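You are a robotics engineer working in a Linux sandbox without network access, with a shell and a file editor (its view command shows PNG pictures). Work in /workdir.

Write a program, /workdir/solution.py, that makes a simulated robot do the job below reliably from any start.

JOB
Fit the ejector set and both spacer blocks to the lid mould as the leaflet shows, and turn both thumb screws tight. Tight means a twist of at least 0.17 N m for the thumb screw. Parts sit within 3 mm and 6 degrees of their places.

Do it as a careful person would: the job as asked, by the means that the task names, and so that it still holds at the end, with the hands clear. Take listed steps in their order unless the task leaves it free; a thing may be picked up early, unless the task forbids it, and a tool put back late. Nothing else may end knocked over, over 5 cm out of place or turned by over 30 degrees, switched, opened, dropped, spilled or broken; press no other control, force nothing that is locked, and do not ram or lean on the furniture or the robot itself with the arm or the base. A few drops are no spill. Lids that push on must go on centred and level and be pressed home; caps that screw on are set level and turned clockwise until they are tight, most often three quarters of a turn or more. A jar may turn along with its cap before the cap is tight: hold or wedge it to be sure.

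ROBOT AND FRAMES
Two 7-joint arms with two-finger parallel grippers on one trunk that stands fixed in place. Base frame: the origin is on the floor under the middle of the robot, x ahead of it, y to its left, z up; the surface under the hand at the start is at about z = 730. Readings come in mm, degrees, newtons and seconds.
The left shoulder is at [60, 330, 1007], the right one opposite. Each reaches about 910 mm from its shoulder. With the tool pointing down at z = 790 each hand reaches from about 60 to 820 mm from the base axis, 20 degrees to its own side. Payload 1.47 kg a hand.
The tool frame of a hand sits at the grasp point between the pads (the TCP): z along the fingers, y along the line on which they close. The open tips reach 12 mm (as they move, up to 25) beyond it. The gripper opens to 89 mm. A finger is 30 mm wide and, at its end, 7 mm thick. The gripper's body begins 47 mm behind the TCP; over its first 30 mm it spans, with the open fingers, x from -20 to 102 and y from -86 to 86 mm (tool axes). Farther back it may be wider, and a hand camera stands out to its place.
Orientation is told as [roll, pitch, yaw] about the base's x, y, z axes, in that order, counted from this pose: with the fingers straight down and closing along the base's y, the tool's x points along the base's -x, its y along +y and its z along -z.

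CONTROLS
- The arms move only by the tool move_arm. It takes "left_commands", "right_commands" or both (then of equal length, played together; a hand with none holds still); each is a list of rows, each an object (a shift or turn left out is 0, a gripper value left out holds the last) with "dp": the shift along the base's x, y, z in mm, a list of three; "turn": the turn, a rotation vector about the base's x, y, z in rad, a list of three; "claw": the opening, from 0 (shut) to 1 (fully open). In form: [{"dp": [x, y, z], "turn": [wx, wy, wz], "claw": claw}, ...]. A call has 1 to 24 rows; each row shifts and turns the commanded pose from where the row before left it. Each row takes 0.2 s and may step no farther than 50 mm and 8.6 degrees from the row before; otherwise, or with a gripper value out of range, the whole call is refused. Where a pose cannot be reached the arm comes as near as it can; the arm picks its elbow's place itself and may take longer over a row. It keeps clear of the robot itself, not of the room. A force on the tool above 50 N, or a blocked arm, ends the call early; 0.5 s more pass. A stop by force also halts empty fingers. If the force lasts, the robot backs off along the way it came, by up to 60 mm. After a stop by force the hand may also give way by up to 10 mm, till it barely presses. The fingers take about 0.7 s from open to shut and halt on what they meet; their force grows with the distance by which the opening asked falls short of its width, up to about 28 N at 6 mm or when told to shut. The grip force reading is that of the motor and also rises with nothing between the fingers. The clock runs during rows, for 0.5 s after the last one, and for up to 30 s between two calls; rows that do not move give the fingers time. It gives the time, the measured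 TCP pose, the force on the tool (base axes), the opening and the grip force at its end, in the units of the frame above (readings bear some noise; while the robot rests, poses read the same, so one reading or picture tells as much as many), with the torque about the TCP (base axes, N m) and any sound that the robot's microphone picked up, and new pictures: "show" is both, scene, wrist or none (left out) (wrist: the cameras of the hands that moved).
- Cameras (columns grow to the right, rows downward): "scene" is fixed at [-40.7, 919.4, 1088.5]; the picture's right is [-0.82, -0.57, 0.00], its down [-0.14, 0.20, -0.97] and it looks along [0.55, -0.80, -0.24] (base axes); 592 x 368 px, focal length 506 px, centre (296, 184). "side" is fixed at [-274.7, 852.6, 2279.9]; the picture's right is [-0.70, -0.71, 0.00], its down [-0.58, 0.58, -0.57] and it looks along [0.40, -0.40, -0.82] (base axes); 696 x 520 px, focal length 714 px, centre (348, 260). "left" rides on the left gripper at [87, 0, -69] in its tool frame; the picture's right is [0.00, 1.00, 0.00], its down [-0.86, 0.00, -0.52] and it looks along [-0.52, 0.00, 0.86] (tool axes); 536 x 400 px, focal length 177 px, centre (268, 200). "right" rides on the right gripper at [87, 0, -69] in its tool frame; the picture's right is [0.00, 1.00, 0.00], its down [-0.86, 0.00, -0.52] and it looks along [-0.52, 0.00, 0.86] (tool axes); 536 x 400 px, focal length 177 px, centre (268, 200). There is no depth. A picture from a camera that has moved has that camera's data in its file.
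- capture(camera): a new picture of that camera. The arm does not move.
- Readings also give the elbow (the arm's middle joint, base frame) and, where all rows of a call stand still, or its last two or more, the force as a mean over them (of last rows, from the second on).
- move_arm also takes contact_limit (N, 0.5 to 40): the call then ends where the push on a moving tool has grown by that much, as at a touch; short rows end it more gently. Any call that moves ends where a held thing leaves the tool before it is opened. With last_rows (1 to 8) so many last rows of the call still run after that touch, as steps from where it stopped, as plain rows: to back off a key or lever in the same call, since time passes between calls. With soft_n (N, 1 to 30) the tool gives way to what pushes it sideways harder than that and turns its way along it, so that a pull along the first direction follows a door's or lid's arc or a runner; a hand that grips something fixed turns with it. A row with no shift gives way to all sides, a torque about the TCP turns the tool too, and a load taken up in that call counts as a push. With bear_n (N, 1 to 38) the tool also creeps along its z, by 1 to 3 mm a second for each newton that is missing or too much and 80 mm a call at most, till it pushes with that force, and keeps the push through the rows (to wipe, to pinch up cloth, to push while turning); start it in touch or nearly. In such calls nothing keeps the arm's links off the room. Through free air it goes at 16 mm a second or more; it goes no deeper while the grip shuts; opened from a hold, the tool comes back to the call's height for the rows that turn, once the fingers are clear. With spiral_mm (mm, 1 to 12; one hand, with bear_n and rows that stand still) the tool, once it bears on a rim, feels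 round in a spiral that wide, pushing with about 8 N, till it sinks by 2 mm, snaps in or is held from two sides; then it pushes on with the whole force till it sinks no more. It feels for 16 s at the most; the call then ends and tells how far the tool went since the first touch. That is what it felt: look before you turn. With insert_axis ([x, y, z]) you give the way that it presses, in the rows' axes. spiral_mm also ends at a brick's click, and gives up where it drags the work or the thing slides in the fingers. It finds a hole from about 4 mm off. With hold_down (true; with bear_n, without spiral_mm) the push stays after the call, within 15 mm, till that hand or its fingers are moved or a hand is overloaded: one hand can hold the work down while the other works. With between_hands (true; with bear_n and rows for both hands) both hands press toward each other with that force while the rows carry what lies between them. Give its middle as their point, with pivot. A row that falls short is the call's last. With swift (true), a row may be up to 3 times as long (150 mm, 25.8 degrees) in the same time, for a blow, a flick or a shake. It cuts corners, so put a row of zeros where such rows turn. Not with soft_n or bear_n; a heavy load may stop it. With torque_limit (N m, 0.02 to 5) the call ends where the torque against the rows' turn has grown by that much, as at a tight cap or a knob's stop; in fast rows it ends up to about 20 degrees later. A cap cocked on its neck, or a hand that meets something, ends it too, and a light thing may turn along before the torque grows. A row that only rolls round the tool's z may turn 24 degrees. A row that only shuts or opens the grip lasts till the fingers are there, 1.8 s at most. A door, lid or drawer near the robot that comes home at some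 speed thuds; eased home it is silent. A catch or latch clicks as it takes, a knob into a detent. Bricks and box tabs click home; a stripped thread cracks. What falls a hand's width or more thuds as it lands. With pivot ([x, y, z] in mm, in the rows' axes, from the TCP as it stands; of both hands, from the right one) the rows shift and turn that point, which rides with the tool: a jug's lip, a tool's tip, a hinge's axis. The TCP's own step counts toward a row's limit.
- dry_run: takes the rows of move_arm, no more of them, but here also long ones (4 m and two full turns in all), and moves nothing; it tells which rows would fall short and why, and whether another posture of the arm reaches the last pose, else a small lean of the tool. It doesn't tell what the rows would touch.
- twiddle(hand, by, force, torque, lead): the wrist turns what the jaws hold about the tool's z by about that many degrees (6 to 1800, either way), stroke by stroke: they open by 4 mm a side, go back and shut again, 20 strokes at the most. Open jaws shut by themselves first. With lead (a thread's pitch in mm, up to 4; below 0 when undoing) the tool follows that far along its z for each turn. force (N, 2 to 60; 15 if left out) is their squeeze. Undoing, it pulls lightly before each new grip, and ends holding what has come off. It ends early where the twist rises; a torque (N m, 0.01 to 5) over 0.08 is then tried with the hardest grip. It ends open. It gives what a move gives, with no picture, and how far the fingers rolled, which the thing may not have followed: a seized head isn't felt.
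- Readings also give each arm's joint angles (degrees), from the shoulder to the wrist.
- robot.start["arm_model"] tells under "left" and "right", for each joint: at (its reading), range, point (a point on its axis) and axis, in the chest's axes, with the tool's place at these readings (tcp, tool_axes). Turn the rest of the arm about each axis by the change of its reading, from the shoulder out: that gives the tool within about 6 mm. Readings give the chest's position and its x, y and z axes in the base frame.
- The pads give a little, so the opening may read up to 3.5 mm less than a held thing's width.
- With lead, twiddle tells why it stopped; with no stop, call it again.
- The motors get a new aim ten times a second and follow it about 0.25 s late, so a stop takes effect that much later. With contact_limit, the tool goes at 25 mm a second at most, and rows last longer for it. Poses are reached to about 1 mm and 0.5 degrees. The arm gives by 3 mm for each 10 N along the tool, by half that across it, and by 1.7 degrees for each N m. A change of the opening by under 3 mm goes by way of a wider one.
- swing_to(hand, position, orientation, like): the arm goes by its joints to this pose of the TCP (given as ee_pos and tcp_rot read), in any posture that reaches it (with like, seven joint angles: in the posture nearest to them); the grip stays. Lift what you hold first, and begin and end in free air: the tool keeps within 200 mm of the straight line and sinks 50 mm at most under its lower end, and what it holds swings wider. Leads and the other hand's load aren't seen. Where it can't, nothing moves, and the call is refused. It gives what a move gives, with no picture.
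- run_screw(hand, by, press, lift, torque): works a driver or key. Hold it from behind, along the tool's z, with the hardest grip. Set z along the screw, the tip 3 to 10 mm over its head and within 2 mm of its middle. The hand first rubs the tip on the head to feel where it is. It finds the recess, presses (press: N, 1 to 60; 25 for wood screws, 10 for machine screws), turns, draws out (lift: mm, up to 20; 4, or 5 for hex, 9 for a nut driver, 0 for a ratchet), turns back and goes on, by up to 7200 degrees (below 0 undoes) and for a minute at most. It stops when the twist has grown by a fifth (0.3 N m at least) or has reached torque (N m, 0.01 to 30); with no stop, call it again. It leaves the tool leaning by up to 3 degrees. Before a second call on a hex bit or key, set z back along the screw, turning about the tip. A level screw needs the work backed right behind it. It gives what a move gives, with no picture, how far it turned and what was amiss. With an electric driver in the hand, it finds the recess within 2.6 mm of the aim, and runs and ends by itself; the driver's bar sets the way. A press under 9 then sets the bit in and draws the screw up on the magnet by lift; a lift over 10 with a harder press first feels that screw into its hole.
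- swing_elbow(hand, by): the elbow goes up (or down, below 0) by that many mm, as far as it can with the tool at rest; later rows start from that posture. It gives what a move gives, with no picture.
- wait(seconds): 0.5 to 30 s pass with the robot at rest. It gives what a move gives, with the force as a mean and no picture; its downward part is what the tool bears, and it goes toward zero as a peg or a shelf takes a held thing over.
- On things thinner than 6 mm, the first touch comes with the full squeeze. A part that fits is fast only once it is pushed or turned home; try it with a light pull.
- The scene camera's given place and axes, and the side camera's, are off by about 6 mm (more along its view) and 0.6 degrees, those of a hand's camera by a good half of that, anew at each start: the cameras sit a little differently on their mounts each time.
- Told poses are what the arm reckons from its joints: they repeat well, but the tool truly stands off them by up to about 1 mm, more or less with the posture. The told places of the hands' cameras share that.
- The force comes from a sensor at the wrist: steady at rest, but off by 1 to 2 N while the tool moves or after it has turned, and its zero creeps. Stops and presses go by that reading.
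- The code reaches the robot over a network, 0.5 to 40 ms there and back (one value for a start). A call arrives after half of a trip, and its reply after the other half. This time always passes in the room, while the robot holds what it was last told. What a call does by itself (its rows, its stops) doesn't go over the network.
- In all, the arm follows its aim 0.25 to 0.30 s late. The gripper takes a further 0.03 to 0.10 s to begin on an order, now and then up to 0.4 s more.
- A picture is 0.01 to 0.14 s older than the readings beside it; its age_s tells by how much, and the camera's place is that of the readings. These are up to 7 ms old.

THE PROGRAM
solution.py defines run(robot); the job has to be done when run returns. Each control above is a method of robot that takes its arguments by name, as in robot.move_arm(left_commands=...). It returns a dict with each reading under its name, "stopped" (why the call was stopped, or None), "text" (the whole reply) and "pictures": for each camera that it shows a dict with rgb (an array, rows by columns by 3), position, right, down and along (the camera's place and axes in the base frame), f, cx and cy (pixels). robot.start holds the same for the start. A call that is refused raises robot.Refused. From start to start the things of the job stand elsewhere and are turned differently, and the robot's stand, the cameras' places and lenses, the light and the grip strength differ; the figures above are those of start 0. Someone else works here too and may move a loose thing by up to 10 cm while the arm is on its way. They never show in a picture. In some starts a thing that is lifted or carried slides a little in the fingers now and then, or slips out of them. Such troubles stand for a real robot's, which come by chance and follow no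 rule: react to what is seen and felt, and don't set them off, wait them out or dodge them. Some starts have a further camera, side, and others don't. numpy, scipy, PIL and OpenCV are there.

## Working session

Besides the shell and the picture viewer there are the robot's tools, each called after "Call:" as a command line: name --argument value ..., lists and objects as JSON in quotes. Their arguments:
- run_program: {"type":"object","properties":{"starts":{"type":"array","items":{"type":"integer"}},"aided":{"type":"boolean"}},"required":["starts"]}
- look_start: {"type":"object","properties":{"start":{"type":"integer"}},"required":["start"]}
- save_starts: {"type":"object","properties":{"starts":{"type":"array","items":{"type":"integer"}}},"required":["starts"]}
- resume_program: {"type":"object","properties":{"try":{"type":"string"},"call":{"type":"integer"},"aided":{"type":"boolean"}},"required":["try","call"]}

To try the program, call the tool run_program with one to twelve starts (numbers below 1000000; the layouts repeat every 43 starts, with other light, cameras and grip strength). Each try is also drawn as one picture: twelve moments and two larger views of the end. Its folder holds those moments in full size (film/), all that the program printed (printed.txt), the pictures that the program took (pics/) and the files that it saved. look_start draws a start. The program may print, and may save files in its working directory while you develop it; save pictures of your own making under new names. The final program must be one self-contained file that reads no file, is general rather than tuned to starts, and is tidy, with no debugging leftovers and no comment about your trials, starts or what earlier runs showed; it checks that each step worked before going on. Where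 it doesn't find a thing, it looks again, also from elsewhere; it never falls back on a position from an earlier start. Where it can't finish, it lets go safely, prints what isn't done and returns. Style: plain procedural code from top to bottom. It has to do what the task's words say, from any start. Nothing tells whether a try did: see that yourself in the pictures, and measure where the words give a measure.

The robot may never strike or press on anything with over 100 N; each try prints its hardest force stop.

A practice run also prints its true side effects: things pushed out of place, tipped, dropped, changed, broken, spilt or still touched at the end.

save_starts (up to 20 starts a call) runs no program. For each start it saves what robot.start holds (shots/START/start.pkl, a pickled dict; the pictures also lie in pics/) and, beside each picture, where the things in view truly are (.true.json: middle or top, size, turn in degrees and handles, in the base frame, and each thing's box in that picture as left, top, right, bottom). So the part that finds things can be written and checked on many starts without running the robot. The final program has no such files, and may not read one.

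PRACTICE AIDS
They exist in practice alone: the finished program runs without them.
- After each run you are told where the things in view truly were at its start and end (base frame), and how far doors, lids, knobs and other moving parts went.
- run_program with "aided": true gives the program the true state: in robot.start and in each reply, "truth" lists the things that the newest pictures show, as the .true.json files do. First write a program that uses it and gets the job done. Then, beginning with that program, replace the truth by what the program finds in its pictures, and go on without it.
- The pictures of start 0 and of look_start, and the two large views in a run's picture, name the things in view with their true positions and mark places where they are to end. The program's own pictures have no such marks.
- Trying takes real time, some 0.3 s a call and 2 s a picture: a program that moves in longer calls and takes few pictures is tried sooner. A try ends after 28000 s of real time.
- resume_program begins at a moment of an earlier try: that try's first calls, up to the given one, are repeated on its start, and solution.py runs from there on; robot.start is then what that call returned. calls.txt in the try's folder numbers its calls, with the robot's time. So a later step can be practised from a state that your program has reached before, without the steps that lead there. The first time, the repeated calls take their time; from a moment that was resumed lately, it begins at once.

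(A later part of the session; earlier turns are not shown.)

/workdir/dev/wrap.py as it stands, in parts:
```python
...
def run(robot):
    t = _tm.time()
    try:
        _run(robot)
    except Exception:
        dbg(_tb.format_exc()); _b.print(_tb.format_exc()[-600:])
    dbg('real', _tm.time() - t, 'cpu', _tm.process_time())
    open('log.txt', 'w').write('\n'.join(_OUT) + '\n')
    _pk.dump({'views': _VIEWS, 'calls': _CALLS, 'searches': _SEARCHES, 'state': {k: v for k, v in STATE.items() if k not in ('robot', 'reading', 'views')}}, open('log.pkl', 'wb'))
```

```bash
cd /workdir && cat src/60_finding.py src/37_search.py
```

```text
# ---------------------------------------------------------------- finding the parts

def viewpoints(hand, point, height):
    """Three tool poses from which a hand's camera sees a point from different sides, and their cost."""
    poses, total = [], 0.0
    for turn in (110, 180, 250):
        choices = []
        for more, ahead, lean in itertools.product((0, 30, -30), (20, -15, 55), (0, 20, -15)):
            yaw = bearing(hand, point) + turn + more
            pose = frame(point + turn_about(UP, yaw) @ [ahead, 0, height], tool_axes(yaw, lean))
            pose = at_height(pose, max(pose[2, 3], STATE["mould"][2, 3] + 85))
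            cost = reach_cost(hand, moved(pose, 60 * UP)) + abs(more) / 15 + abs(ahead - 20) / 30 + abs(lean) / 15
            choices.append((cost, pose))
        for cost, pose in sorted(choices, key=lambda choice: choice[0]):
            if cost < np.inf and clearance(pose, 88, []) > 11:
                poses.append(at_height(pose, max(pose[2, 3], *clear_heights([pose], gripper_skin(88), skyline()))))
                total += cost - 20
                break
    return total, poses


def look_at(point, height):
    """Pictures of a point from several sides, by the hand that gets there best."""
    options = {hand: viewpoints(hand, point, height) for hand in HANDS}
    hand = min(HANDS, key=lambda name: options[name][0])
    return look_from(hand, options[hand][1])


def look_from(hand, poses):
    take_turn(hand)
    views = []
    for pose in poses:
        try:
            travel(hand, pose, FULL_OPENING)
        except Trouble:
            rise(hand, 140)
            take_turn(hand)
        STATE["tag"] = "look"  # dbg
        views.append(look(hand))
    return views


def survey(stations):
    """Pictures of the whole board, from (x, y, yaw) in the mould's frame and their mirror images."""
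    views = []
    for hand in HANDS[::-1]:
        side = np.sign(SHOULDER[hand][1])
        poses = [STATE["mould"] @ frame([x, side * y, 185], tool_axes(180 + side * yaw)) for x, y, yaw in stations]
        views += look_from(hand, [drawn_in(hand, pose, EASY_REACH) for pose in poses])
    return views


def seats_for(part):
    """For each free store of a part, and for its place, the poses in which it may have dropped into it."""
    kind, shape = part["kind"], PARTS[part["kind"]]
    seats = [STATE["mould"] @ frame(store) for store in shape["stores"]]
    if kind == STATE["step"][0]:
        seats.append(home_of(*STATE["step"]))
    taken = [other["pose"] for other in STATE["parts"] if other["kind"] == kind and other["pose"] is not None]
    return [np.concatenate([spread(moved(seat, height * UP), (1, 0, 0), (0, 1, 0), 1.5, 0.75)
                            for height in range(0, shape["travel"], 2)])
            for seat in seats if all(pose_gap(seat, pose)[0] > 10 for pose in taken)]


def pin_is_seated(views, home):
    """Whether a recess of the pin plate shows the even face of a pin's head, and no hole."""
    disc = grid(frame(), 4, 4, 0.5).reshape(-1, 3)
    disc = disc[np.linalg.norm(disc, axis=1) < 3.7] + UP * PARTS["ejector pin"]["height"]
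    discs = spread(home, (1, 0, 0), (0, 1, 0), 2.0, 0.5)[:, None, :3, 3] + disc
    unevenness = [np.log(sample(view["rgb"].mean(2), project(view, discs)) + 25).std(1).min()
                  for view in views if sample(free_mask(view), project(view, discs)).all()]
    dbg("seated", np.array(unevenness))
    return bool(unevenness) and np.median(unevenness) < 0.15


def sure_match(kind):
    return 0.4 if kind in RODS else 0.43 if PARTS[kind]["stores"] else 0.5


def least_match(kind):
    return 0.3 if is_round(kind) else 0.5


def shows_well(view, part):
    eye, points = camera_pose(view)[:3, 3], apply(part["pose"], core_of(part["kind"]))
    return (np.linalg.norm(points - eye, axis=1).max() < 330
            and sample(free_mask(view), project(view, points)[None]).all()
            and (first_hit(surroundings(part), eye, points, 5.0) > 1).all())


def miss_parts(views):
    """The kinds of the loose parts that some pictures should show well and do not; these are noted as lost."""
    missing = []
    for part in STATE["parts"]:
        kind, pose = part["kind"], part["pose"]
        if pose is not None and part["spot"] is None and kind not in RACKED:
            matches = [best_shift([view], kind, [pose], 4, 1.0, surroundings(part))[0][0]
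                       for view in views if shows_well(view, part)]
            if matches and max(matches) < 0.45:
                dbg("missing", kind, np.array(matches))
                lose(part, middle_of(kind, pose))
                missing.append(kind)
    return missing


def search_round(part, views, point, reach, samples, apart):
    corner = STATE["mould"][:2, 3]
    low, high = (np.clip(point[:2] + way, corner + TABLE_AREA[0], corner + TABLE_AREA[1]) for way in (-reach, reach))
    seats = [seat for seat in seats_for(part) if np.abs(seat[0, :2, 3] - point[:2]).max() < reach]
    results = search(part, views, low, high, samples, apart, seats)
    note_search(part, views, low, high, samples, apart, seats, results)  # dbg
    return results


def pick_out(part, views, point, reach, tried):
    """Looks closely at the likeliest places in some pictures, until one of them surely shows the part."""
    kind = part["kind"]
    miss_parts(views)
    for match, pose in search_round(part, views, point, reach, 250000, 15 if is_round(kind) else 40)[:3]:
        middle = middle_of(kind, pose)
        if match < 0.22 or any(np.linalg.norm(middle - middle_of(kind, old)) < 10 for _, old in tried):
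            continue
        close = look_at(middle, 55 if is_round(kind) else 85)
        if close:
            tried.append(search_round(part, close, middle, 25, 30000, 8)[0])
            if tried[-1][0] > sure_match(kind):
                return True
    return False


def find(part, overview=None):
    """Looks for a part: near where it was last, then all over the table."""
    STATE["looking for"] = part  # dbg
    tried, middle = [], STATE["mould"][:3, 3]
    if overview is not None:
        sure = pick_out(part, overview, middle, 600, tried)
    else:
        near, home = np.append(part.get("near", middle)[:2], middle[2]), home_of(*STATE["step"])
        if part["kind"] == STATE["step"][0] == "ejector pin" and np.linalg.norm(near - home[:3, 3]) < 40 \
                and pin_is_seated(look_at(middle_of("ejector pin", home), 85), home):
            part.update({"pose": home, "stayed": True})
            return
        sure = pick_out(part, look_at(near, 150), near, 170, tried)
    for stations in SURVEYS:
        sure = sure or pick_out(part, survey(stations), middle, 600, tried)
    match, pose = max(tried, key=lambda result: result[0], default=(0, None))
    if match > 0.75 * sure_match(part["kind"]):
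        part["pose"] = tidied(part["kind"], pose)
        part["stayed"] = "near" in part and np.linalg.norm((middle_of(part["kind"], pose) - part["near"])[:2]) < 3
    else:
        part["misses"] = part.get("misses", 0) + 1


def take_stock():
    """Lists all parts: those in their stores, and the loose ones where they are found."""
    for kind, shape in PARTS.items():
        STATE["parts"] += [{"kind": kind, "pose": STATE["mould"] @ frame(store), "spot": None}
                           for store in shape["stores"]]
    overview = survey(SURVEYS[0])
    for kind in ("spacer block", "spring sleeve"):
        for _ in PARTS[kind]["spots"]:
            STATE["parts"].append({"kind": kind, "pose": None, "spot": None})
            find(STATE["parts"][-1], overview)


def confirm(part, view, reach):
    """Refits a part near where it is thought to be. False if the picture does not show it there."""
    kind, others, pose = part["kind"], surroundings(part), part["pose"]
    if kind in RODS and pose[2, 2] > 0.99:
        pose = refine([view], kind, pose, np.array([0.4, 0.4, 0.2, 1.0, 1.0, 0.01]), others,
                      (4.0, 3.0, 2.0, 1.5), pose @ frame(11 * UP))
    else:
        pose = best_shift([view], kind, [pose], reach, 1.0, others)[0][1]
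        pose = refine([view], kind, pose, np.array([2, 2, 0.3, 0.2, 0.2, 3]), others)
    match = edge_match([view], kind, [pose], others)[0]
    dbg("confirm", kind, match, middle_of(kind, pose) - middle_of(kind, part["pose"]), "turn", pose_gap(pose, part["pose"])[1])
    mark(view, kind, part["pose"], pose, others)  # dbg
    if match > least_match(kind):
        part["pose"] = pose
    return match > least_match(kind) or part.get("stayed", False)


# ---------------------------------------------------------------- searching pictures for a part that may lie anyhow

def colour_map(view, kind):
    """How much each pixel has the colour of a kind of part, from 0 to 1."""
    red, green, blue = np.moveaxis(np.log(view["rgb"] + 12), 2, 0)
    if kind == "spring sleeve":
        excess = np.minimum(red - green - 0.25, red - 2 * green + blue)
    elif kind == "thumb screw":
        excess = np.minimum(green - blue - 0.3, red - green + 0.3)
    elif kind == "back plate":
        excess = blue - red - 0.1
    elif kind == "ejector pin":
        around = cv2.medianBlur(view["rgb"][..., 1].astype(np.uint8), 31).astype(np.float32)
        excess = np.abs(np.log(around + 12) - green) - 0.15
    elif kind == "spacer block":
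        excess = np.minimum(0.45 - (red - blue), 0.55 - 2 * (2 * green - red - blue))
    else:
        excess = 0.55 - np.abs(red - blue)
    return cv2.blur(np.clip(excess / 0.25, 0, 1), (3, 3))


def new_edges(view, part):
    """A picture's thinned edges as vectors of twice their angle; those of known things count less."""
    uu, uv, vv = np.moveaxis(slopes(view), 2, 0)
    strength, angle = np.sqrt(np.hypot(uu - vv, 2 * uv)), np.arctan2(2 * uv, uu - vv)
    du, dv = (np.int16(1e4 * strength * turn(angle / 2)) for turn in (np.cos, np.sin))
    weight = (cv2.Canny(du, dv, 120, 250, L2gradient=True) > 0) * strength ** 2 / (strength ** 2 + 0.035 ** 2)
    novelty = free_mask(view).copy()
    eye, others = camera_pose(view)[:3, 3], surroundings(part)
    known = [(STATE["mould"], fixture_edges()[:, 0], fixture_edges()[:, 1])]
    known += [(other["pose"], *outline(other["kind"], other["pose"], eye)) for other in STATE["parts"]
              if other is not part and other["pose"] is not None]
    for pose, points, courses in known:
        points, courses = apply(pose, points), courses @ pose[:3, :3].T
        seen = (first_hit(others, eye, points, -0.5) > 1) & (apply(inverse(camera_pose(view)), points)[:, 2] > 20)
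        lines = project(view, np.stack([points - courses / 2, points + courses / 2], 1)[seen])
        cv2.polylines(novelty, list(np.round(lines).astype(np.int32)), False, 0.25, 3)
    weight *= novelty * free_mask(view)
    return np.dstack([-weight * np.cos(angle), -weight * np.sin(angle)])


def known_depth(view, bodies):
    """For each pixel how deep the sight goes before it meets a known body or the hand."""
    height, width = view["rgb"].shape[:2]
    pixels = np.stack(np.meshgrid(np.arange(1.5, width, 4), np.arange(1.5, height, 4)), -1)
    rays = np.dstack([(pixels - view["centre"]) / view["f"], np.ones(pixels.shape[:2])])
    camera = camera_pose(view)
    depth = first_hit(bodies, camera[:3, 3], apply(camera, rays.reshape(-1, 3)), -2.0).reshape(rays.shape[:2])
    return cv2.resize(depth.astype(np.float32), (width, height), interpolation=cv2.INTER_NEAREST) * free_mask(view)


def clues(view, part):
    """For each blur a map of new edges, of the part's colour and of the known depth."""
    edges, rest = new_edges(view, part), [colour_map(view, part["kind"]), known_depth(view, surroundings(part))]
    return {blur: np.dstack([cv2.GaussianBlur(edges, (0, 0), blur) * 2.5 * blur, *rest]) for blur in (4.0, 2.0, 1.0)}


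def core_of(kind):
    """A few points well inside the widest piece of a part."""
    _, _, _, half_x, _, low, high = max(PARTS[kind]["solids"], key=lambda solid: solid[3])
    places = (0.7 * half_x, -0.7 * half_x) if is_round(kind) else (-86, -55, 0, 55, 86)
    return np.array([[0, y, (low + high) / 2] for y in places])


def rough_match(views, maps, kind, poses):
    """How well, from 0 to 1, the clues in some pictures fit a part at each of very many poses."""
    edges = edges_of(kind)
    edges = edges[np.linspace(0, len(edges) - 1, 56 if len(poses) > 5000 else 180).astype(int)].astype(np.float32)
    core = core_of(kind)
    found, in_sight, whole = np.zeros((3, len(poses)))
    for view, clue in zip(views, maps):
        camera = camera_pose(view)
        local = inverse(camera) @ poses
        middles = local[:, :3, 3] + local[:, :3, 2] * PARTS[kind]["height"] / 2
        near = np.flatnonzero((np.linalg.norm(middles, axis=1) < 430)
                              & (np.abs(middles[:, :2]) < middles[:, 2:] * view["centre"] / view["f"]).all(1))
        for batch in in_batches(near, 2000):
            axes = (local[batch, :3, :3] @ facing(kind, poses[batch], camera[:3, 3])).astype(np.float32)
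            place = local[batch, :3, 3].astype(np.float32)
            eye = -np.einsum("nji,nj->ni", axes, place)
            turned_to = np.any([eye @ edges[:, i].T > (edges[:, 0] * edges[:, i]).sum(1) for i in (2, 3)], 0)
            x, y, z = (axes[:, i] @ edges[:, 0].T + place[:, i:i + 1] for i in range(3))
            dx, dy, dz = (axes[:, i] @ np.float32(unit(edges[:, 1]).T) for i in range(3))
            u, v = x / np.maximum(z, 1), y / np.maximum(z, 1)
            du, dv = dx - u * dz, dy - v * dz
            size = du * du + dv * dv + 1e-6
            values = sample(clue, np.dstack([u, v]) * np.float32(view["f"]) + np.float32(view["centre"]))
            agreement = (values[..., 0] * (du * du - dv * dv) + values[..., 1] * 2 * du * dv) / size
            weight = turned_to * np.sqrt(np.minimum(size, 1))
            seen = weight * (z < values[..., 3] + 2)
            colour = sample(clue, project(view, core @ axes.transpose(0, 2, 1) + place[:, None], frame()))[..., 2]
            found[batch] += (seen * np.clip(agreement, -0.1, 1)).sum(1) * (0.5 + 0.5 * colour.mean(1))
            in_sight[batch] += 0.8 * seen.sum(1) + 0.2 * weight.sum(1)
            whole[batch] = np.maximum(whole[batch], weight.sum(1))
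    return found / (in_sight + 0.5 * whole + 1)


def rests_on(kind, heights, guesses):
    """For guesses of x, y and turns about y, x and z: a part's axes, and how high each point holds its middle."""
    axes = Rotation.from_euler("yxz", guesses[:, 2:], degrees=True).as_matrix()
    x, y, z = (np.float32(axes[:, i]) @ bearing_points(kind).T for i in range(3))
    return axes, height_under(heights, np.dstack([x, y]) + np.float32(guesses[:, None, :2])) - z


@functools.cache
def bearing_points(kind):
    cloud = part_skin(kind) if is_round(kind) else edges_of(kind)[:, 0]
    return np.float32(cloud[np.linspace(0, len(cloud) - 1, 120).astype(int)] - UP * PARTS[kind]["height"] / 2)


def in_batches(rows, size):
    return [rows[first:first + size] for first in range(0, len(rows), size)]


def at_rest(kind, heights, guesses):
    """The poses of a part's middle for some guesses, let down onto a height map."""
    poses = np.tile(np.eye(4), (len(guesses), 1, 1))
    for batch in in_batches(np.arange(len(poses)), 4000):
        poses[batch, :3, :3], holds = rests_on(kind, heights, guesses[batch])
        poses[batch, :3, 3] = np.column_stack([guesses[batch, :2], holds.max(1)])
    return poses


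def dropped_anyhow(kind, heights, low, high):
    """500 guesses of a part that has come down between two corners and has tipped as far as it can."""
    random, count = STATE["random"], 500
    rest = random.choice(PARTS[kind]["rests"])
    guesses = random.uniform([*low, rest, 0, 0], [*high, rest, 0, 360], (count, 5))
    fine, coarse = (np.append(0, np.outer(steps, (1, -1))) for steps in ((2, 4, 6, 9, 13, 18, 25, 35), (7, 14, 24)))
    tips = np.array(list(itertools.product(fine, [0]) if is_round(kind) else itertools.product(coarse, fine)))
    lifts = np.float32(np.tan(np.radians(tips)) * [-1, 1] @ turn_about([0, 1, 0], rest)[:2] @ bearing_points(kind).T)
    holds = rests_on(kind, heights, guesses)[1].T.copy()
    guesses[:, 2:4] += tips[np.argmin([(holds - lift[:, None]).max(0) for lift in lifts], 0)]
    return guesses


def distinct(kind, poses, scores, count, apart):
    """The indices of the best poses that are not alike."""
    axis = poses[:, :3, 2] * max(PARTS[kind]["height"] / 2, 1.5 * apart)
    marks = [poses[:, :3, 3] + poses[:, :3, 2] * PARTS[kind]["height"] / 2,
             axis if not PARTS[kind]["either end up"] else np.abs(axis),
             np.abs(poses[:, :3, 1]) * (0 if is_round(kind) else 90)]
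    marks, left, chosen = np.hstack(marks), np.argsort(-scores)[:40 * count], []
    while len(left) and len(chosen) < count:
        chosen.append(left[0])
        left = left[np.linalg.norm(marks[left] - marks[left[0]], axis=1) > apart]
    return chosen


def rate(views, maps, kind, heights, guesses):
    """The poses for some guesses, their matches, and how likely they are: a tilt needs something to prop it up."""
    poses, rests = at_rest(kind, heights, guesses), np.array(PARTS[kind]["rests"])
    tilted = np.flatnonzero(~np.isin(guesses[:, 2], rests) | (guesses[:, 3] != 0))
    tilts = guesses[tilted] * [0, 0, 1, 1, 0]
    tilts[:, 2] -= rests[np.abs(tilts[:, 2:3] - rests).argmin(1)]
    likely = np.ones(len(poses))
    likely[tilted] = np.where(np.abs(tilts).max(1) < 55, 0.93, 0.75)
    for axis in (2, 3):
        eased = at_rest(kind, heights, guesses[tilted] - np.clip(tilts, -6, 6) * (np.arange(5) == axis))
        likely[tilted[eased[:, 2, 3] < poses[tilted, 2, 3] - 0.7]] = 0.6
    poses = poses @ frame(-UP * PARTS[kind]["height"] / 2)
    return poses, rough_match(views, maps, kind, poses) * likely, likely


def search(part, views, low, high, samples, apart, seats=()):
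    """Likely poses of a part with its middle between two corners, or in a seat, as (match, pose), best first."""
    kind, others, random = part["kind"], surroundings(part), STATE["random"]
    maps, heights = [clues(view, part) for view in views], height_map(others)
    maps = {blur: [clue[min(blur, 2) if is_round(kind) else blur] for clue in maps] for blur in (4, 2, 1)}
    tilts = np.array([0, 0, 2, 0, 0] if is_round(kind) else [0, 0, 1.2, 0.8, 0])
    level = np.array([1, 1, 0, 0, 2 if is_round(kind) else 0.6])
    guesses = np.concatenate([dropped_anyhow(kind, heights, low, high) for _ in range(samples // 500)])
    guesses += random.normal(0, 13, guesses.shape) * tilts * (random.random(guesses.shape) < 0.1)
    poses, scores, likely = rate(views, maps[4], kind, heights, guesses)
    for count, step, blur in SEARCH_ROUNDS:
        guesses = np.repeat(guesses[distinct(kind, poses, scores, count, apart * (1 if count < 50 else 0.6))], 70, 0)
        size = step * random.choice([0.3, 1, 2.5], len(guesses)) * (np.arange(len(guesses)) % 70 > 0)
        changes = random.normal(0, 1, guesses.shape) * size[:, None]
        guesses += changes * (level + tilts * (random.random(guesses.shape) < 0.3))
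        guesses[:, :2] = np.clip(guesses[:, :2], low, high)
        poses, scores, likely = rate(views, maps[blur], kind, heights, guesses)
        best = scores.reshape(-1, 70).argmax(1) + np.arange(0, len(guesses), 70)
        guesses, poses, scores, likely = guesses[best], poses[best], scores[best], likely[best]

    def match_at(pose):
        rough = rough_match(views, maps[1], kind, pose[None])[0]
        return np.sqrt(max(rough, 0) * edge_match(views, kind, [pose], others)[0])

    def best_of(choices, weight):
        choice = choices[rough_match(views, maps[1], kind, choices).argmax()]
        match = weight * match_at(choice)
        if kind in RODS and abs(choice[2, 2]) < 0.8:
            # Unlike the edge of a table or of a shadow, a lying rod does not go on beyond its ends.
            match -= 0.7 * (max(match_at(choice @ frame(end * PARTS[kind]["height"] * UP)) for end in (1, -1)) - 0.13)
        return match, choice

    results = []
    for i in distinct(kind, poses, scores, 6, apart):
        freedom = np.array([3, 3, 2, 3, 3, 3] if likely[i] < 1 else [3, 3, 0.4, 0.3, 0.3, 3])
        pose = refine(views, kind, poses[i], freedom, others)
        results.append(best_of(np.array([pose, poses[i]]), likely[i]))
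    results += [best_of(seat, 1.05) for seat in seats]
    return sorted(results, key=lambda result: -result[0])
```

```bash
cd /workdir && python3 - <<'E'
from PIL import Image, ImageDraw
import glob
d='runs/029_start761133/pics/'
n=['086_right','736_right','740_right','764_right','787_right','815_right','848_right','858_right','887_right']
W=Image.new('RGB',(536*3,400*3))
for i,k in enumerate(n):
    im=Image.open(d+k+'.png').convert('RGB').point(lambda v:255*(v/255)**0.7);ImageDraw.Draw(im).text((5,5),k,fill='red');W.paste(im,(536*(i%3),400*(i//3)))
W.save('/tmp/a.png')
E
sed -n 665,925p runs/029_start761133/calls.txt | awk '{printf "%s:%s ", $1, substr($4,1,4)}'
```

```text
665:move 666:move 667:move 668:move 669:move 670:move 671:move 672:move 673:move 674:move 675:move 676:move 677:move 678:move 679:move 680:move 681:move 682:move 683:move 684:move 685:move 686:move 687:move 688:move 689:move 690:move 691:move 692:move 693:move 694:move 695:move 696:move 697:move 698:move 699:move 700:move 701:move 702:move 703:move 704:move 705:move 706:move 707:move 708:move 709:move 710:move 711:move 712:move 713:move 714:move 715:move 716:move 717:move 718:move 719:move 720:move 721:move 722:move 723:move 724:move 725:move 726:move 727:move 728:move 729:move 730:move 731:move 732:move 733:move 734:move 735:move 736:move 737:move 738:move 739:move 740:move 741:move 742:move 743:move 744:move 745:move 746:move 747:move 748:move 749:move 750:move 751:move 752:move 753:move 754:move 755:move 756:move 757:move 758:move 759:move 760:move 761:move 762:move 763:dry_ 764:dry_ 765:move 766:move 767:move 768:move 769:move 770:move 771:move 772:move 773:move 774:move 775:move 776:move 777:move 778:move 779:move 780:move 781:move 782:move 783:move 784:move 785:move 786:move 787:move 788:move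 789:move 790:move 791:move 792:move 793:dry_ 794:dry_ 795:move 796:move 797:move 798:move 799:move 800:move 801:move 802:move 803:move 804:move 805:move 806:move 807:move 808:move 809:move 810:move 811:move 812:move 813:move 814:move 815:move 816:move 817:move 818:move 819:move 820:dry_ 821:dry_ 822:move 823:move 824:move 825:move 826:move 827:move 828:move 829:move 830:move 831:move 832:move 833:move 834:move 835:move 836:move 837:move 838:move 839:move 840:move 841:move 842:move 843:move 844:move 845:move 846:move 847:move 848:dry_ 849:dry_ 850:move 851:move 852:move 853:move 854:move 855:move 856:move 857:move 858:move 859:move 860:move 861:move 862:move 863:move 864:move 865:move 866:move 867:move 868:move 869:move 870:move 871:move 872:move 873:move 874:move 875:move 876:move 877:move 878:dry_ 879:dry_ 880:move 881:move 882:move 883:move 884:move 885:move 886:move 887:move 888:move 889:move 890:move 891:move 892:move 893:move 894:move 895:move 896:move 897:move 898:move 899:move 900:move 901:move 902:move 903:move 904:move 905:move 906:move 907:move 908:move 909:move 910:move 911:swin 912:dry_ 913:dry_ 914:move 915:move 916:move 917:move 918:move 919:move 920:move 921:move 922:move 923:move 
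```

View /tmp/a.png

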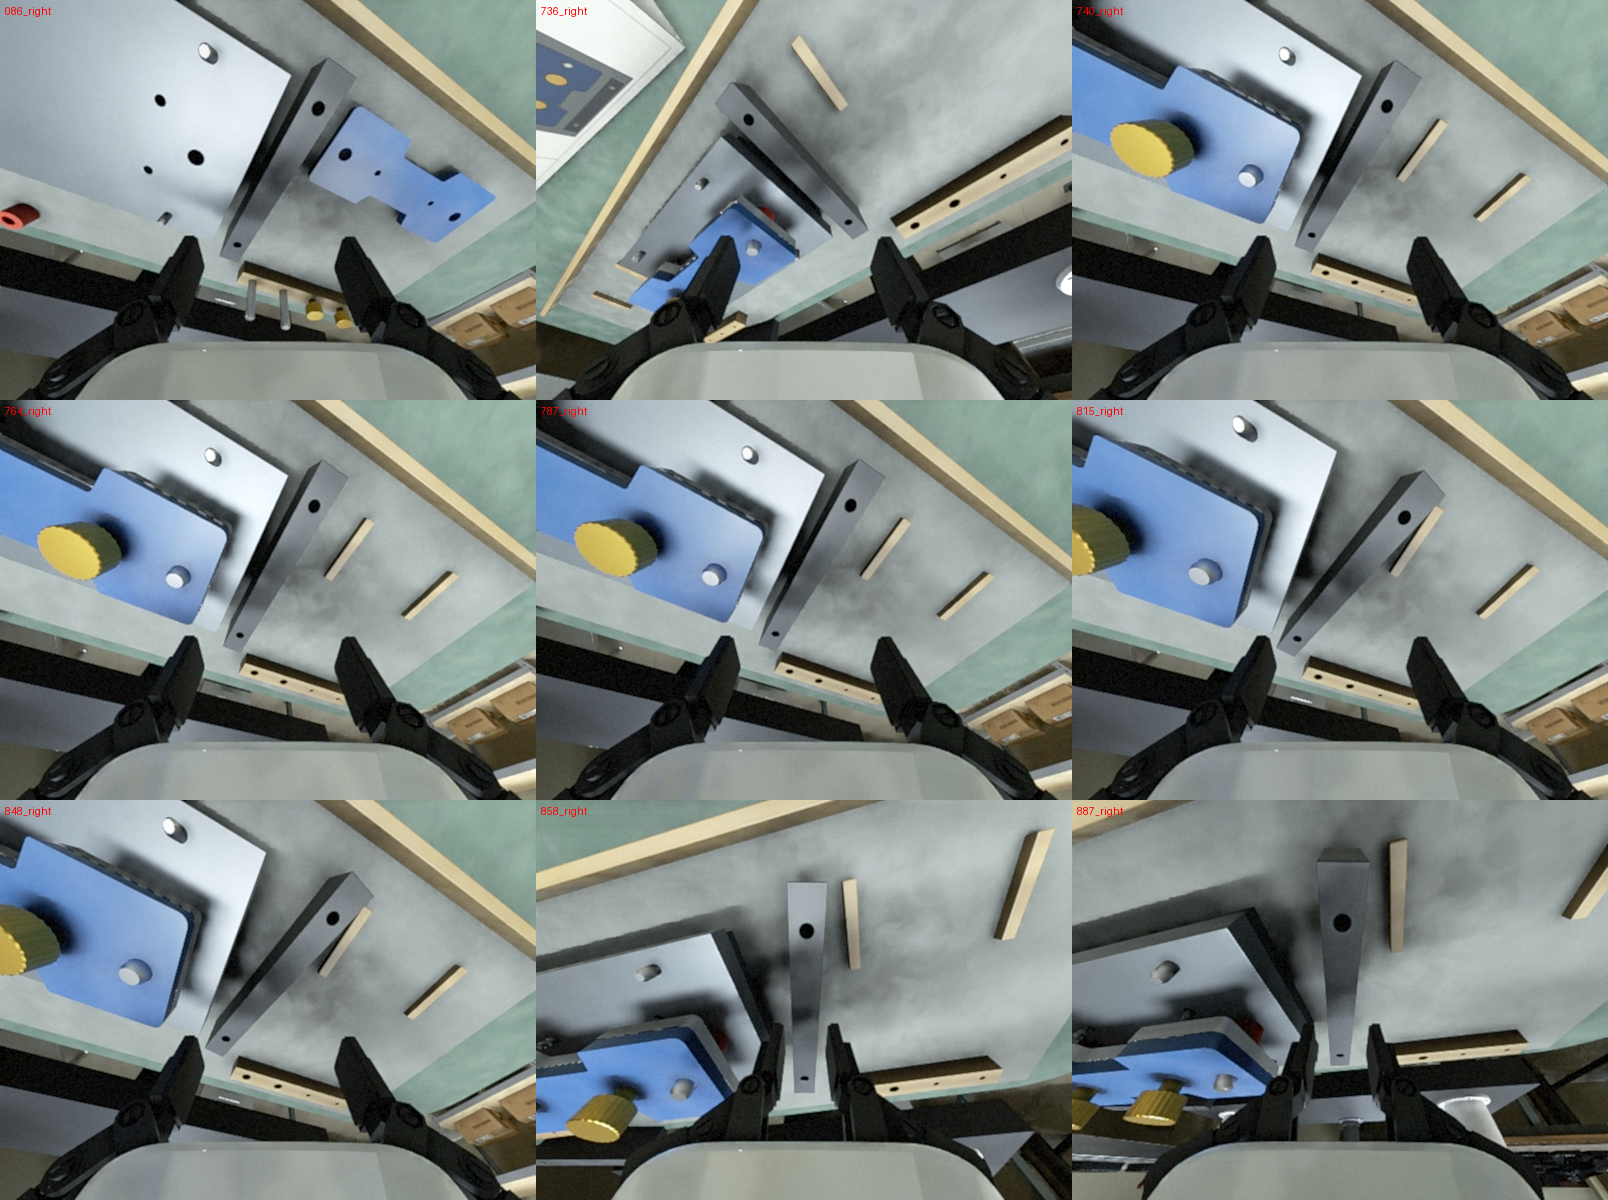

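```bash
cd /workdir && cat src/15_shapes.py; cat dev/lib.py; ls dev; sed -i "s/dbg('real', _tm.time() - t, 'cpu', _tm.process_time())/import resource as _rs; dbg('real', _tm.time() - t, 'cpu', _tm.process_time(), 'rssMB', _rs.getrusage(_rs.RUSAGE_SELF).ru_maxrss \/\/ 1024)/" dev/wrap.py; dev/build.sh
```

```text
# ---------------------------------------------------------------- shapes

def solid_distance(solid, points):
    """Distance from points to a solid, below 0 inside it."""
    round_solid, x, y, half_x, half_y, low, high = solid
    offset = points - [x, y, (low + high) / 2]
    beyond = np.abs(offset) - [half_x, half_y, (high - low) / 2]
    if round_solid:
        beyond = np.stack([np.hypot(offset[..., 0], offset[..., 1]) - half_x, beyond[..., 2]], -1)
    return np.linalg.norm(np.maximum(beyond, 0), axis=-1) + np.minimum(beyond.max(-1), 0)


def distance_to(bodies, points, limit=25.0):
    """Distance, up to a limit, from points to the nearest of some (pose, solids)."""
    distance, columns = np.full(len(points), limit), points.T.copy()
    corners = np.array(list(itertools.product(*zip(columns.min(1), columns.max(1)))))
    for pose, solids in bodies:
        back, sizes = inverse(pose), np.array(solids)
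        low = np.column_stack([sizes[:, 1:3] - sizes[:, 3:5], sizes[:, 5]]) - limit
        high = np.column_stack([sizes[:, 1:3] + sizes[:, 3:5], sizes[:, 6]]) + limit
        bounds = apply(back, corners)
        close = np.flatnonzero(((bounds.max(0) > low) & (bounds.min(0) < high)).all(1))
        local = back[:3, :3] @ columns + back[:3, 3:] if len(close) else None
        for i in close:
            near = np.flatnonzero(((local > low[i, :, None]) & (local < high[i, :, None])).all(0))
            distance[near] = np.minimum(distance[near], solid_distance(solids[i], local[:, near].T))
    return distance


def surroundings(without=None):
    """The fixtures and all parts whose place is known, but for one, as (pose, solids)."""
    return [(STATE["mould"], FIXTURES)] + [(part["pose"], PARTS[part["kind"]]["solids"]) for part in STATE["parts"]
                                           if part is not without and part["pose"] is not None]


def skin(solids, spacing):
    """Points all over the surfaces of some solids."""
    clouds = []
    for round_solid, x, y, half_x, half_y, low, high in solids:
        half = np.array([half_x, half_y, (high - low) / 2])
        cube = np.stack(np.meshgrid(*[np.linspace(-1, 1, int(2 * h / spacing) + 2) for h in half]), -1).reshape(-1, 3)
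        cube = cube[np.abs(cube).max(1) == 1]
        if round_solid:
            cube[:, :2] = unit(cube[:, :2]) * np.abs(cube[:, :2]).max(1, keepdims=True)
        clouds.append(cube * half + [x, y, (low + high) / 2])
    return np.concatenate(clouds)


def cells_of(places):
    """Row and column in a height map for some x and y."""
    return (places - np.float32(STATE["mould"][:2, 3] - [400, 700])) / 2


def height_map(bodies, drop=5.0):
    """The height of the highest of some bodies round the mould, in cells of 2 mm; beside the table it drops."""
    points = grid(frame(STATE["mould"][:3, 3]), 400, 700, 2.0)
    heights = np.full(points.shape[:2], STATE["mould"][2, 3] - BOARD_THICKNESS - drop, np.float32)
    for pose, solids in bodies:
        for solid in solids:
            cloud = apply(pose, skin([(False, *solid[1:])], 5000.0) if pose[2, 2] > 0.999 else skin([solid], 1.4))
            cells = np.clip(np.round(cells_of(cloud[:, :2])).astype(int), 0, np.array(heights.shape) - 1)
            if pose[2, 2] > 0.999:
                window = tuple(map(slice, cells.min(0), cells.max(0) + 1))
                under_top = apply(inverse(pose), points[window]) * [1, 1, 0] + UP * (solid[6] - 1.5)
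                inside = solid_distance(solid, under_top) < -1
                np.maximum(heights[window], pose[2, 3] + solid[6], out=heights[window], where=inside)
            else:
                np.maximum.at(heights, tuple(cells.T), cloud[:, 2])
    return heights


def height_under(heights, places):
    return sample(heights, cells_of(places)[..., ::-1], float(heights.min()), cv2.INTER_NEAREST)


def finger_reach(opening):
    """How far the finger tips stand out beyond the TCP; they swing on links of 55 mm."""
    return np.sqrt(55.0 ** 2 - (opening / 2 - 8.9) ** 2) - 30.0


def gripper_solids(opening):
    tip = finger_reach(opening)
    solids = [(False, 0, 0, 20, 50, -77, -47), (False, 84, 0, 18, 24, -95, -47),
              (False, 55, 0, 25, 12, -130, -80), (False, 0, 0, 40, 62, -130, -77), (True, 0, 0, 48, 48, -230, -130)]
    finger = ((7.5, HALF_FINGER, 0, 20), (15, HALF_FINGER, 20, 44), (38, 18, 44, 100))
    for side, (thickness, half_width, start, end) in itertools.product((1, -1), finger):
        solids.append((False, 0, side * (opening + thickness) / 2, half_width, thickness / 2, tip - end, tip - start))
    return solids


@functools.cache
def gripper_skin(opening):
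    return skin(gripper_solids(opening), 6.0)


@functools.cache
def wrist_skin():
    """Points round the room that the wrist and the end of the forearm take in any posture, in the tool's frame."""
    return WRIST + WRIST_BULK * unit(skin([(False, 0, 0, 100, 100, -100, 100)], 16.0))


@functools.cache
def wrist_underside():
    """Points under the wrist and the end of the forearm while the elbow is up, from the wrist in the base's axes."""
    return grid(frame([-50, 0, -55]), 120, 150, 15.0).reshape(-1, 3)


@functools.cache
def part_skin(kind):
    return skin(PARTS[kind]["solids"], 6.0)


def is_steep(tool):
    """Whether a tool leans so far that the wrist comes down toward the things on the board."""
    return tool[2, 2] > -0.8


def clearance(tool, opening, bodies):
    """The least distance, up to 12 mm, between a hand and the leaflet or some bodies."""
    points = apply(tool, gripper_skin(opening))
    if is_steep(tool):
        points = np.concatenate([points, apply(tool, WRIST) + wrist_underside()])
    for every in (17, 1):
        gap = distance_to(bodies + [(STATE["mould"], LEAFLET)], points[::every], 12.0).min()
        if gap < 0:
            break
    return gap


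def is_round(kind):
    return "rim" not in PARTS[kind]


def middle_of(kind, pose):
    return apply(pose, UP * PARTS[kind]["height"] / 2)


def first_hit(bodies, eye, points, margin=0.0):
    """At which share of the way from an eye to each point some bodies, grown by a margin, begin."""
    share = np.full(len(points), 1e3)
    for pose, solids in bodies:
        start = apply(inverse(pose), eye)
        way = (apply(inverse(pose), points) - start + 1e-7).T.copy()
        for round_solid, x, y, half_x, half_y, low, high in solids:
            offset = (start - [x, y, (low + high) / 2])[:, None]
            half = np.array([[half_x], [half_y], [(high - low) / 2]]) + margin
            middle, span = -offset / way, half / np.abs(way)
            enter, leave = (middle - span).max(0), (middle + span).min(0)
            if round_solid:
                scale = (way[:2] ** 2).sum(0)
                nearest = -(offset[:2] * way[:2]).sum(0) / scale
                chord = np.sqrt(np.maximum(nearest ** 2 - ((offset[:2] ** 2).sum() - half[0] ** 2) / scale, 0))
                enter, leave = np.maximum(enter, nearest - chord), np.minimum(leave, nearest + chord)
            share = np.where(np.maximum(enter, 0) < leave, np.minimum(share, enter), share)
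    return share


def straight_edge(start, end, faces, spacing, most=500):
    """Short pieces of an edge: rows of middle, course and the normals of the two faces that meet there."""
    start, end = np.array(start, float), np.array(end, float)
    count = min(int(np.linalg.norm(end - start) / spacing) + 1, most)
    shares = (np.arange(count)[:, None] + 0.5) / count
    return np.stack(np.broadcast_arrays(start + shares * (end - start), (end - start) / count, *faces), 1)


def round_edge(x, y, z, radius, faces_up, is_hole=False, spacing=1.3):
    angles = np.linspace(0, 2 * np.pi, int(2 * np.pi * radius / spacing), endpoint=False)
    spokes = np.stack([np.cos(angles), np.sin(angles), 0 * angles], 1)
    face = UP if faces_up else -UP
    return np.stack(np.broadcast_arrays([x, y, z] + radius * spokes, spacing * np.cross(UP, spokes),
                                        face, face if is_hole else spokes), 1)


def prism_edges(rim, low, high, spacing, most=500):
    corners = np.array([[x, y, 0.0] for x, y in rim])
    outward = unit(np.cross(corners - np.roll(corners, 1, 0), UP))
    edges = []
    for i, corner in enumerate(corners):
        for z, face in ((low, -UP), (high, UP)):
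            edges.append(straight_edge(corners[i - 1] + z * UP, corner + z * UP, (face, outward[i]), spacing, most))
        if high - low > 20:
            edges.append(straight_edge(corners[i - 1] + low * UP, corners[i - 1] + high * UP, outward[[i - 1, i]], 4.0))
    return edges


@functools.cache
def edges_of(kind):
    """All edges of a part; the flanks of a round one are those seen from its x side."""
    shape = PARTS[kind]
    edges = [round_edge(x, y, z, radius, z > 0, True) for x, y, radius in shape["holes"] for z in (0, shape["height"])]
    if not is_round(kind):
        return np.concatenate(edges + prism_edges(shape["rim"], 0, shape["height"], 2.5, 24))
    edges += [round_edge(0, 0, z, radius, z == shape["height"]) for radius, z in shape["rings"]]
    for _, _, _, radius, _, low, high in shape["solids"]:
        edges += [straight_edge((0, y, low), (0, y, high), [(1, 0, 0)] * 2, 2.0) for y in (radius, -radius)]
    return np.concatenate(edges)


@functools.cache
def fixture_edges():
    edges = [round_edge(x, y, MOULD_TOP, radius, True) for x, y, radius in MOULD_HOLES]
    for round_solid, x, y, a, b, low, high in FIXTURES[1:]:
        if not round_solid:
            edges += prism_edges([(x + a, y + b), (x - a, y + b), (x - a, y - b), (x + a, y - b)], low, high, 4.0)
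    return np.concatenate(edges)


def facing(kind, poses, eye):
    """Turns about a part's own z that bring its edges into the form in which an eye sees them."""
    turns = np.tile(np.eye(3), (len(poses), 1, 1))
    if is_round(kind):
        x, y = unit(np.einsum("nji,nj->ni", poses[:, :3, :2], eye - poses[:, :3, 3]) + 1e-6).T
        turns[:, :2, :2] = np.moveaxis([[x, -y], [y, x]], 2, 0)
    return turns


def outline(kind, pose, eye, others=()):
    """The middles and the courses of the pieces of a part's edges that an eye can see."""
    edges = edges_of(kind) @ facing(kind, pose[None], eye)[0].T
    edges = edges[first_hit([(pose, PARTS[kind]["solids"])], eye, apply(pose, edges[:, 0]), -0.25) > 1]
    edges = edges[first_hit(others, eye, apply(pose, edges[:, 0]), -1.5) > 1]
    return edges[:, 0], edges[:, 1]


import sys,glob
sys.path.insert(0,'/workdir/dev')
from u import *
for f in sorted(glob.glob('/workdir/src/*.py')): exec(compile(open(f).read(),f,'exec'))
STATE['blocked']=[]
def dbg(*a): print(*a)
def load(run):
    d=pickle.load(open(sorted(glob.glob(f'/workdir/runs/{run}/log.pkl'))[-1],'rb'))
    STATE.update(d['state'])
    for v in d['views']: v['rgb']=v['rgb'].astype('f')
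    return d['views']
def start_views(s):
    d=pickle.load(open(f'/workdir/shots/{s}/start.pkl','rb'));STATE['reading']=d;STATE['mount']={}
    for h in HANDS:
        p=d['pictures'][h];STATE['mount'][h]=inverse(tool_pose(h))@frame(p['position'],np.array([p['right'],p['down'],p['along']]).T)
    return [as_view(h,d['pictures'][h]) for h in HANDS]
def truth(s):
    import json
    th={}
    for f in glob.glob(f'/workdir/shots/{s%43}/pics/*.true.json'):
        for t in json.load(open(f))['things']: th[(t['name'],tuple(t['centre']))]=t
    return list(th.values())
def ruled(v,pose,hx,hy,cell,gain=1,tick=10):
    im=np.clip(sample(v['rgb'],project(v,grid(pose,hx,hy,cell)),how=cv2.INTER_CUBIC)*gain,0,255).astype(np.uint8).copy()
    for x in range(-int(hx)//tick*tick,int(hx)+1,tick):
        for y in range(-int(hy)//tick*tick,int(hy)+1,tick):
            cv2.circle(im,(int(round((y+hy)/cell)),int(round((x+hx)/cell))),2 if x%50==0 and y%50==0 else 1,(255,0,0) if x and y else (0,255,0),-1)
    return im
def overlay(v,items,s=3,pad=25,others=(),gain=1,size=None):
    px=[]
    for kind,pose,col in items:
        pts,_=outline(kind,pose,camera_pose(v)[:3,3],others);px.append((project(v,apply(pose,pts)),col))
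    a=np.concatenate([p for p,c in px]);lo=np.clip(a.min(0)-pad,0,[500,370]).astype(int);hi=np.clip(a.max(0)+pad,lo+20,[536,400]).astype(int)
    if size: s=size/max(hi-lo)
    im=np.clip(255*(v['rgb'][lo[1]:hi[1],lo[0]:hi[0]]/255)**(1/gain),0,255).astype(np.uint8)
    im=cv2.resize(im,None,fx=s,fy=s,interpolation=cv2.INTER_CUBIC)
    for p,c in px:
        ok=sample(free_mask(v),p[None])[0]>.99
        for q in p[ok]: cv2.circle(im,tuple(np.round((q-lo+.5)*s-.5).astype(int).tolist()),1,c,-1)
    return im
def label(im,t):
    im=np.ascontiguousarray(np.clip(im,0,255).astype(np.uint8));cv2.putText(im,str(t),(3,14),0,.5,(0,0,0),3);cv2.putText(im,str(t),(3,14),0,.5,(255,255,0),1);return im
G,Rd,Cy=(0,255,0),(255,0,0),(0,255,255)
def full(v,items,g=.7):
    im=np.ascontiguousarray((255*(v['rgb']/255)**g).astype(np.uint8))
    for k,P,c in items:
        pts,_=outline(k,P,camera_pose(v)[:3,3])
        for q in project(v,apply(P,pts)): cv2.circle(im,tuple(np.round(q).astype(int).tolist()),0 if is_round(k) else 1,c,-1)
    return im
def fresh():
    STATE['random']=np.random.default_rng(0)
    STATE['parts']=[{'kind':k,'pose':STATE['mould']@frame(h),'spot':None} for k in PARTS for h in PARTS[k]['stores']]
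a.png
arm.py
b.png
ba.py
base0.py
build.sh
c.png
collect.py
ed.py
engstat.py
final.sh
layouts.py
lib.py
lint.py
ma.png
marks.py
mb.png
ms.png
odd.py
sum.py
t.py
tcarry.py
tclose.py
tmatch.py
tmoved.py
tpin.py
tpitch.py
tplan.py
tpush.py
trecheck.py
trecheck2.py
tsearch.py
tshow.py
tstuck.py
tsurvey.py
tw.py
u.py
views.py
where.py
wrap.py
x1.py
x2.py
x_after.py
x_common.py
x_drop.py
x_torque.py
x_torque2.py
x_torque3.py
x_torque4.py
```

Call:
run_program --starts '[761133,841572,866647]' --aided true

```text
start 761133: the program ran to its end; ended at 1653 s after 747 calls; force stops 0; side effects: none; picture: runs/030_start761133/film.png
truly, at the start (base frame, mm): pin plate middle [598.0, 325.0, 756.0], turned -90.0 degrees; back plate middle [598.0, -215.0, 756.0], turned -90.0 degrees; guide pillar middle [393.0, -137.0, 777.0], turned -90.0 degrees; spring sleeve middle [442.0, 248.0, 752.0], turned -126.0 degrees; spacer block middle [343.0, 300.0, 766.0], turned 78.0 degrees; guide pillar middle [393.0, -187.0, 777.0], turned -90.0 degrees; spring sleeve middle [366.0, 153.0, 752.0], turned 84.0 degrees; spacer block middle [546.0, -85.0, 766.0], turned 179.0 degrees; ejector pin middle [393.0, 394.0, 778.0], turned -90.0 degrees; ejector pin middle [393.0, 348.0, 778.0], turned -90.0 degrees; ejector pin middle [393.0, 302.0, 778.0], turned -90.0 degrees; ejector pin middle [393.0, 256.0, 778.0], turned -90.0 degrees; thumb screw middle [393.0, -239.0, 768.0], turned -90.0 degrees; thumb screw middle [393.0, -293.0, 768.0], turned -90.0 degrees; lid mould middle [548.0, 55.0, 774.0], turned -90.0 degrees; mould kit board middle [508.0, 55.0, 748.0], turned -90.0 degrees
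truly, at the end (base frame, mm): pin plate middle [548.0, 56.0, 819.0], turned -91.0 degrees; back plate middle [547.0, 56.0, 829.0], turned -91.0 degrees; guide pillar middle [549.0, 133.0, 807.0], turned -89.0 degrees; spring sleeve middle [548.0, 133.0, 804.0], turned -119.0 degrees; spacer block middle [343.0, 300.0, 766.0], turned 78.0 degrees; guide pillar middle [547.0, -23.0, 807.0], turned -75.0 degrees; spring sleeve middle [547.0, -23.0, 804.0], turned 83.0 degrees; spacer block middle [517.0, -100.0, 766.0], turned 164.0 degrees; ejector pin middle [523.0, 104.0, 788.0], turned -105.0 degrees; ejector pin middle [522.0, 8.0, 788.0], turned -107.0 degrees; ejector pin middle [575.0, 104.0, 788.0], turned -106.0 degrees; ejector pin middle [574.0, 8.0, 788.0], turned -93.0 degrees; thumb screw middle [549.0, 94.0, 838.0], turned 59.0 degrees; thumb screw middle [547.0, 18.0, 838.0], turned 117.0 degrees
the thumb screw is tight: it bears 0.28 N m
the thumb screw left the fingers; trying again
the thumb screw is tight: it bears 0.30 N m
the spacer block cannot be taken as it lay; trying again
the spacer block cannot be taken as it lay; trying again
the spacer block cannot be taken as it lay; trying again
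the spacer block cannot be taken as it lay; trying again
the spacer block cannot be taken as it lay; trying again
the fingers met something at the spacer block; trying again
the fingers met something at the spacer block; trying again
the spacer block left the fingers; trying again
the fingers met something at the spacer block; trying again
the fingers met something at the spacer block; trying again
Stopping: one spacer block could not be fitted. Not fitted: spacer block, spacer block.

start 841572: the program ran to its end; ended at 1327 s after 719 calls; force stops 0; side effects: none; picture: runs/030_start841572/film.png
truly, at the start (base frame, mm): pin plate middle [648.0, 275.0, 756.0], turned -90.0 degrees; back plate middle [648.0, -265.0, 756.0], turned -90.0 degrees; guide pillar middle [443.0, -187.0, 777.0], turned -90.0 degrees; spring sleeve middle [364.0, 304.0, 740.0], turned 19.0 degrees; spacer block middle [559.0, 352.0, 766.0], turned 97.0 degrees; guide pillar middle [443.0, -237.0, 777.0], turned -90.0 degrees; spring sleeve middle [410.0, 97.0, 752.0], turned 110.0 degrees; spacer block middle [558.0, -356.0, 766.0], turned -102.0 degrees; ejector pin middle [443.0, 344.0, 778.0], turned -90.0 degrees; ejector pin middle [443.0, 298.0, 778.0], turned -90.0 degrees; ejector pin middle [443.0, 252.0, 778.0], turned -90.0 degrees; ejector pin middle [443.0, 206.0, 778.0], turned -90.0 degrees; thumb screw middle [443.0, -289.0, 768.0], turned -90.0 degrees; thumb screw middle [443.0, -343.0, 768.0], turned -90.0 degrees; lid mould middle [598.0, 5.0, 774.0], turned -90.0 degrees; mould kit board middle [558.0, 5.0, 748.0], turned -90.0 degrees
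truly, at the end (base frame, mm): pin plate middle [598.0, 5.0, 819.0], turned -92.0 degrees; back plate middle [598.0, 5.0, 829.0], turned -92.0 degrees; guide pillar middle [599.0, 83.0, 807.0], turned -77.0 degrees; spring sleeve middle [597.0, -73.0, 804.0], turned 20.0 degrees; spacer block middle [660.0, 4.0, 818.0], turned 90.0 degrees; guide pillar middle [597.0, -73.0, 807.0], turned -104.0 degrees; spring sleeve middle [599.0, 83.0, 804.0], turned 107.0 degrees; spacer block middle [536.0, 6.0, 818.0], turned -90.0 degrees; ejector pin middle [573.0, 54.0, 788.0], turned -90.0 degrees; ejector pin middle [571.0, -42.0, 788.0], turned -77.0 degrees; ejector pin middle [625.0, 53.0, 788.0], turned -91.0 degrees; ejector pin middle [623.0, -43.0, 788.0], turned -106.0 degrees; thumb screw middle [599.0, 43.0, 838.0], turned 55.0 degrees; thumb screw middle [597.0, -33.0, 838.0], turned 54.0 degrees
the two hands do not agree where the mould is; trying again
the two hands do not agree where the mould is; trying again
the thumb screw is tight: it bears 0.27 N m
the thumb screw is tight: it bears 0.31 N m

start 866647: the program ran to its end; ended at 1076 s after 514 calls; force stops 0; side effects: none; picture: runs/030_start866647/film.png
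truly, at the start (base frame, mm): pin plate middle [598.0, 375.0, 756.0], turned -90.0 degrees; back plate middle [598.0, -165.0, 756.0], turned -90.0 degrees; guide pillar middle [393.0, -87.0, 777.0], turned -90.0 degrees; spring sleeve middle [438.0, -41.0, 752.0], turned -132.0 degrees; spacer block middle [430.0, 480.0, 766.0], turned -2.0 degrees; guide pillar middle [393.0, -137.0, 777.0], turned -90.0 degrees; spring sleeve middle [436.0, 121.0, 752.0], turned -50.0 degrees; spacer block middle [512.0, -255.0, 766.0], turned -76.0 degrees; ejector pin middle [393.0, 444.0, 778.0], turned -90.0 degrees; ejector pin middle [393.0, 398.0, 778.0], turned -90.0 degrees; ejector pin middle [393.0, 352.0, 778.0], turned -90.0 degrees; ejector pin middle [393.0, 306.0, 778.0], turned -90.0 degrees; thumb screw middle [393.0, -189.0, 768.0], turned -90.0 degrees; thumb screw middle [393.0, -243.0, 768.0], turned -90.0 degrees; lid mould middle [548.0, 105.0, 774.0], turned -90.0 degrees; mould kit board middle [508.0, 105.0, 748.0], turned -90.0 degrees
truly, at the end (base frame, mm): pin plate middle [548.0, 105.0, 819.0], turned -91.0 degrees; back plate middle [548.0, 106.0, 829.0], turned -91.0 degrees; guide pillar middle [549.0, 183.0, 807.0], turned -94.0 degrees; spring sleeve middle [547.0, 27.0, 804.0], turned -139.0 degrees; spacer block middle [486.0, 105.0, 818.0], turned -90.0 degrees; guide pillar middle [547.0, 27.0, 807.0], turned -89.0 degrees; spring sleeve middle [548.0, 183.0, 804.0], turned -58.0 degrees; spacer block middle [610.0, 105.0, 818.0], turned -90.0 degrees; ejector pin middle [523.0, 153.0, 788.0], turned -91.0 degrees; ejector pin middle [522.0, 57.0, 788.0], turned -88.0 degrees; ejector pin middle [575.0, 153.0, 788.0], turned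 -77.0 degrees; ejector pin middle [574.0, 57.0, 788.0], turned -90.0 degrees; thumb screw middle [549.0, 143.0, 838.0], turned 62.0 degrees; thumb screw middle [547.0, 67.0, 838.0], turned 57.0 degrees; reject base with a missing corner middle [220.0, 810.0, 861.0], turned 98.0 degrees; ribbed case lid middle [70.0, 840.0, 864.0], turned -7.0 degrees
the thumb screw is tight: it bears 0.28 N m
the thumb screw is tight: it bears 0.29 N m
```

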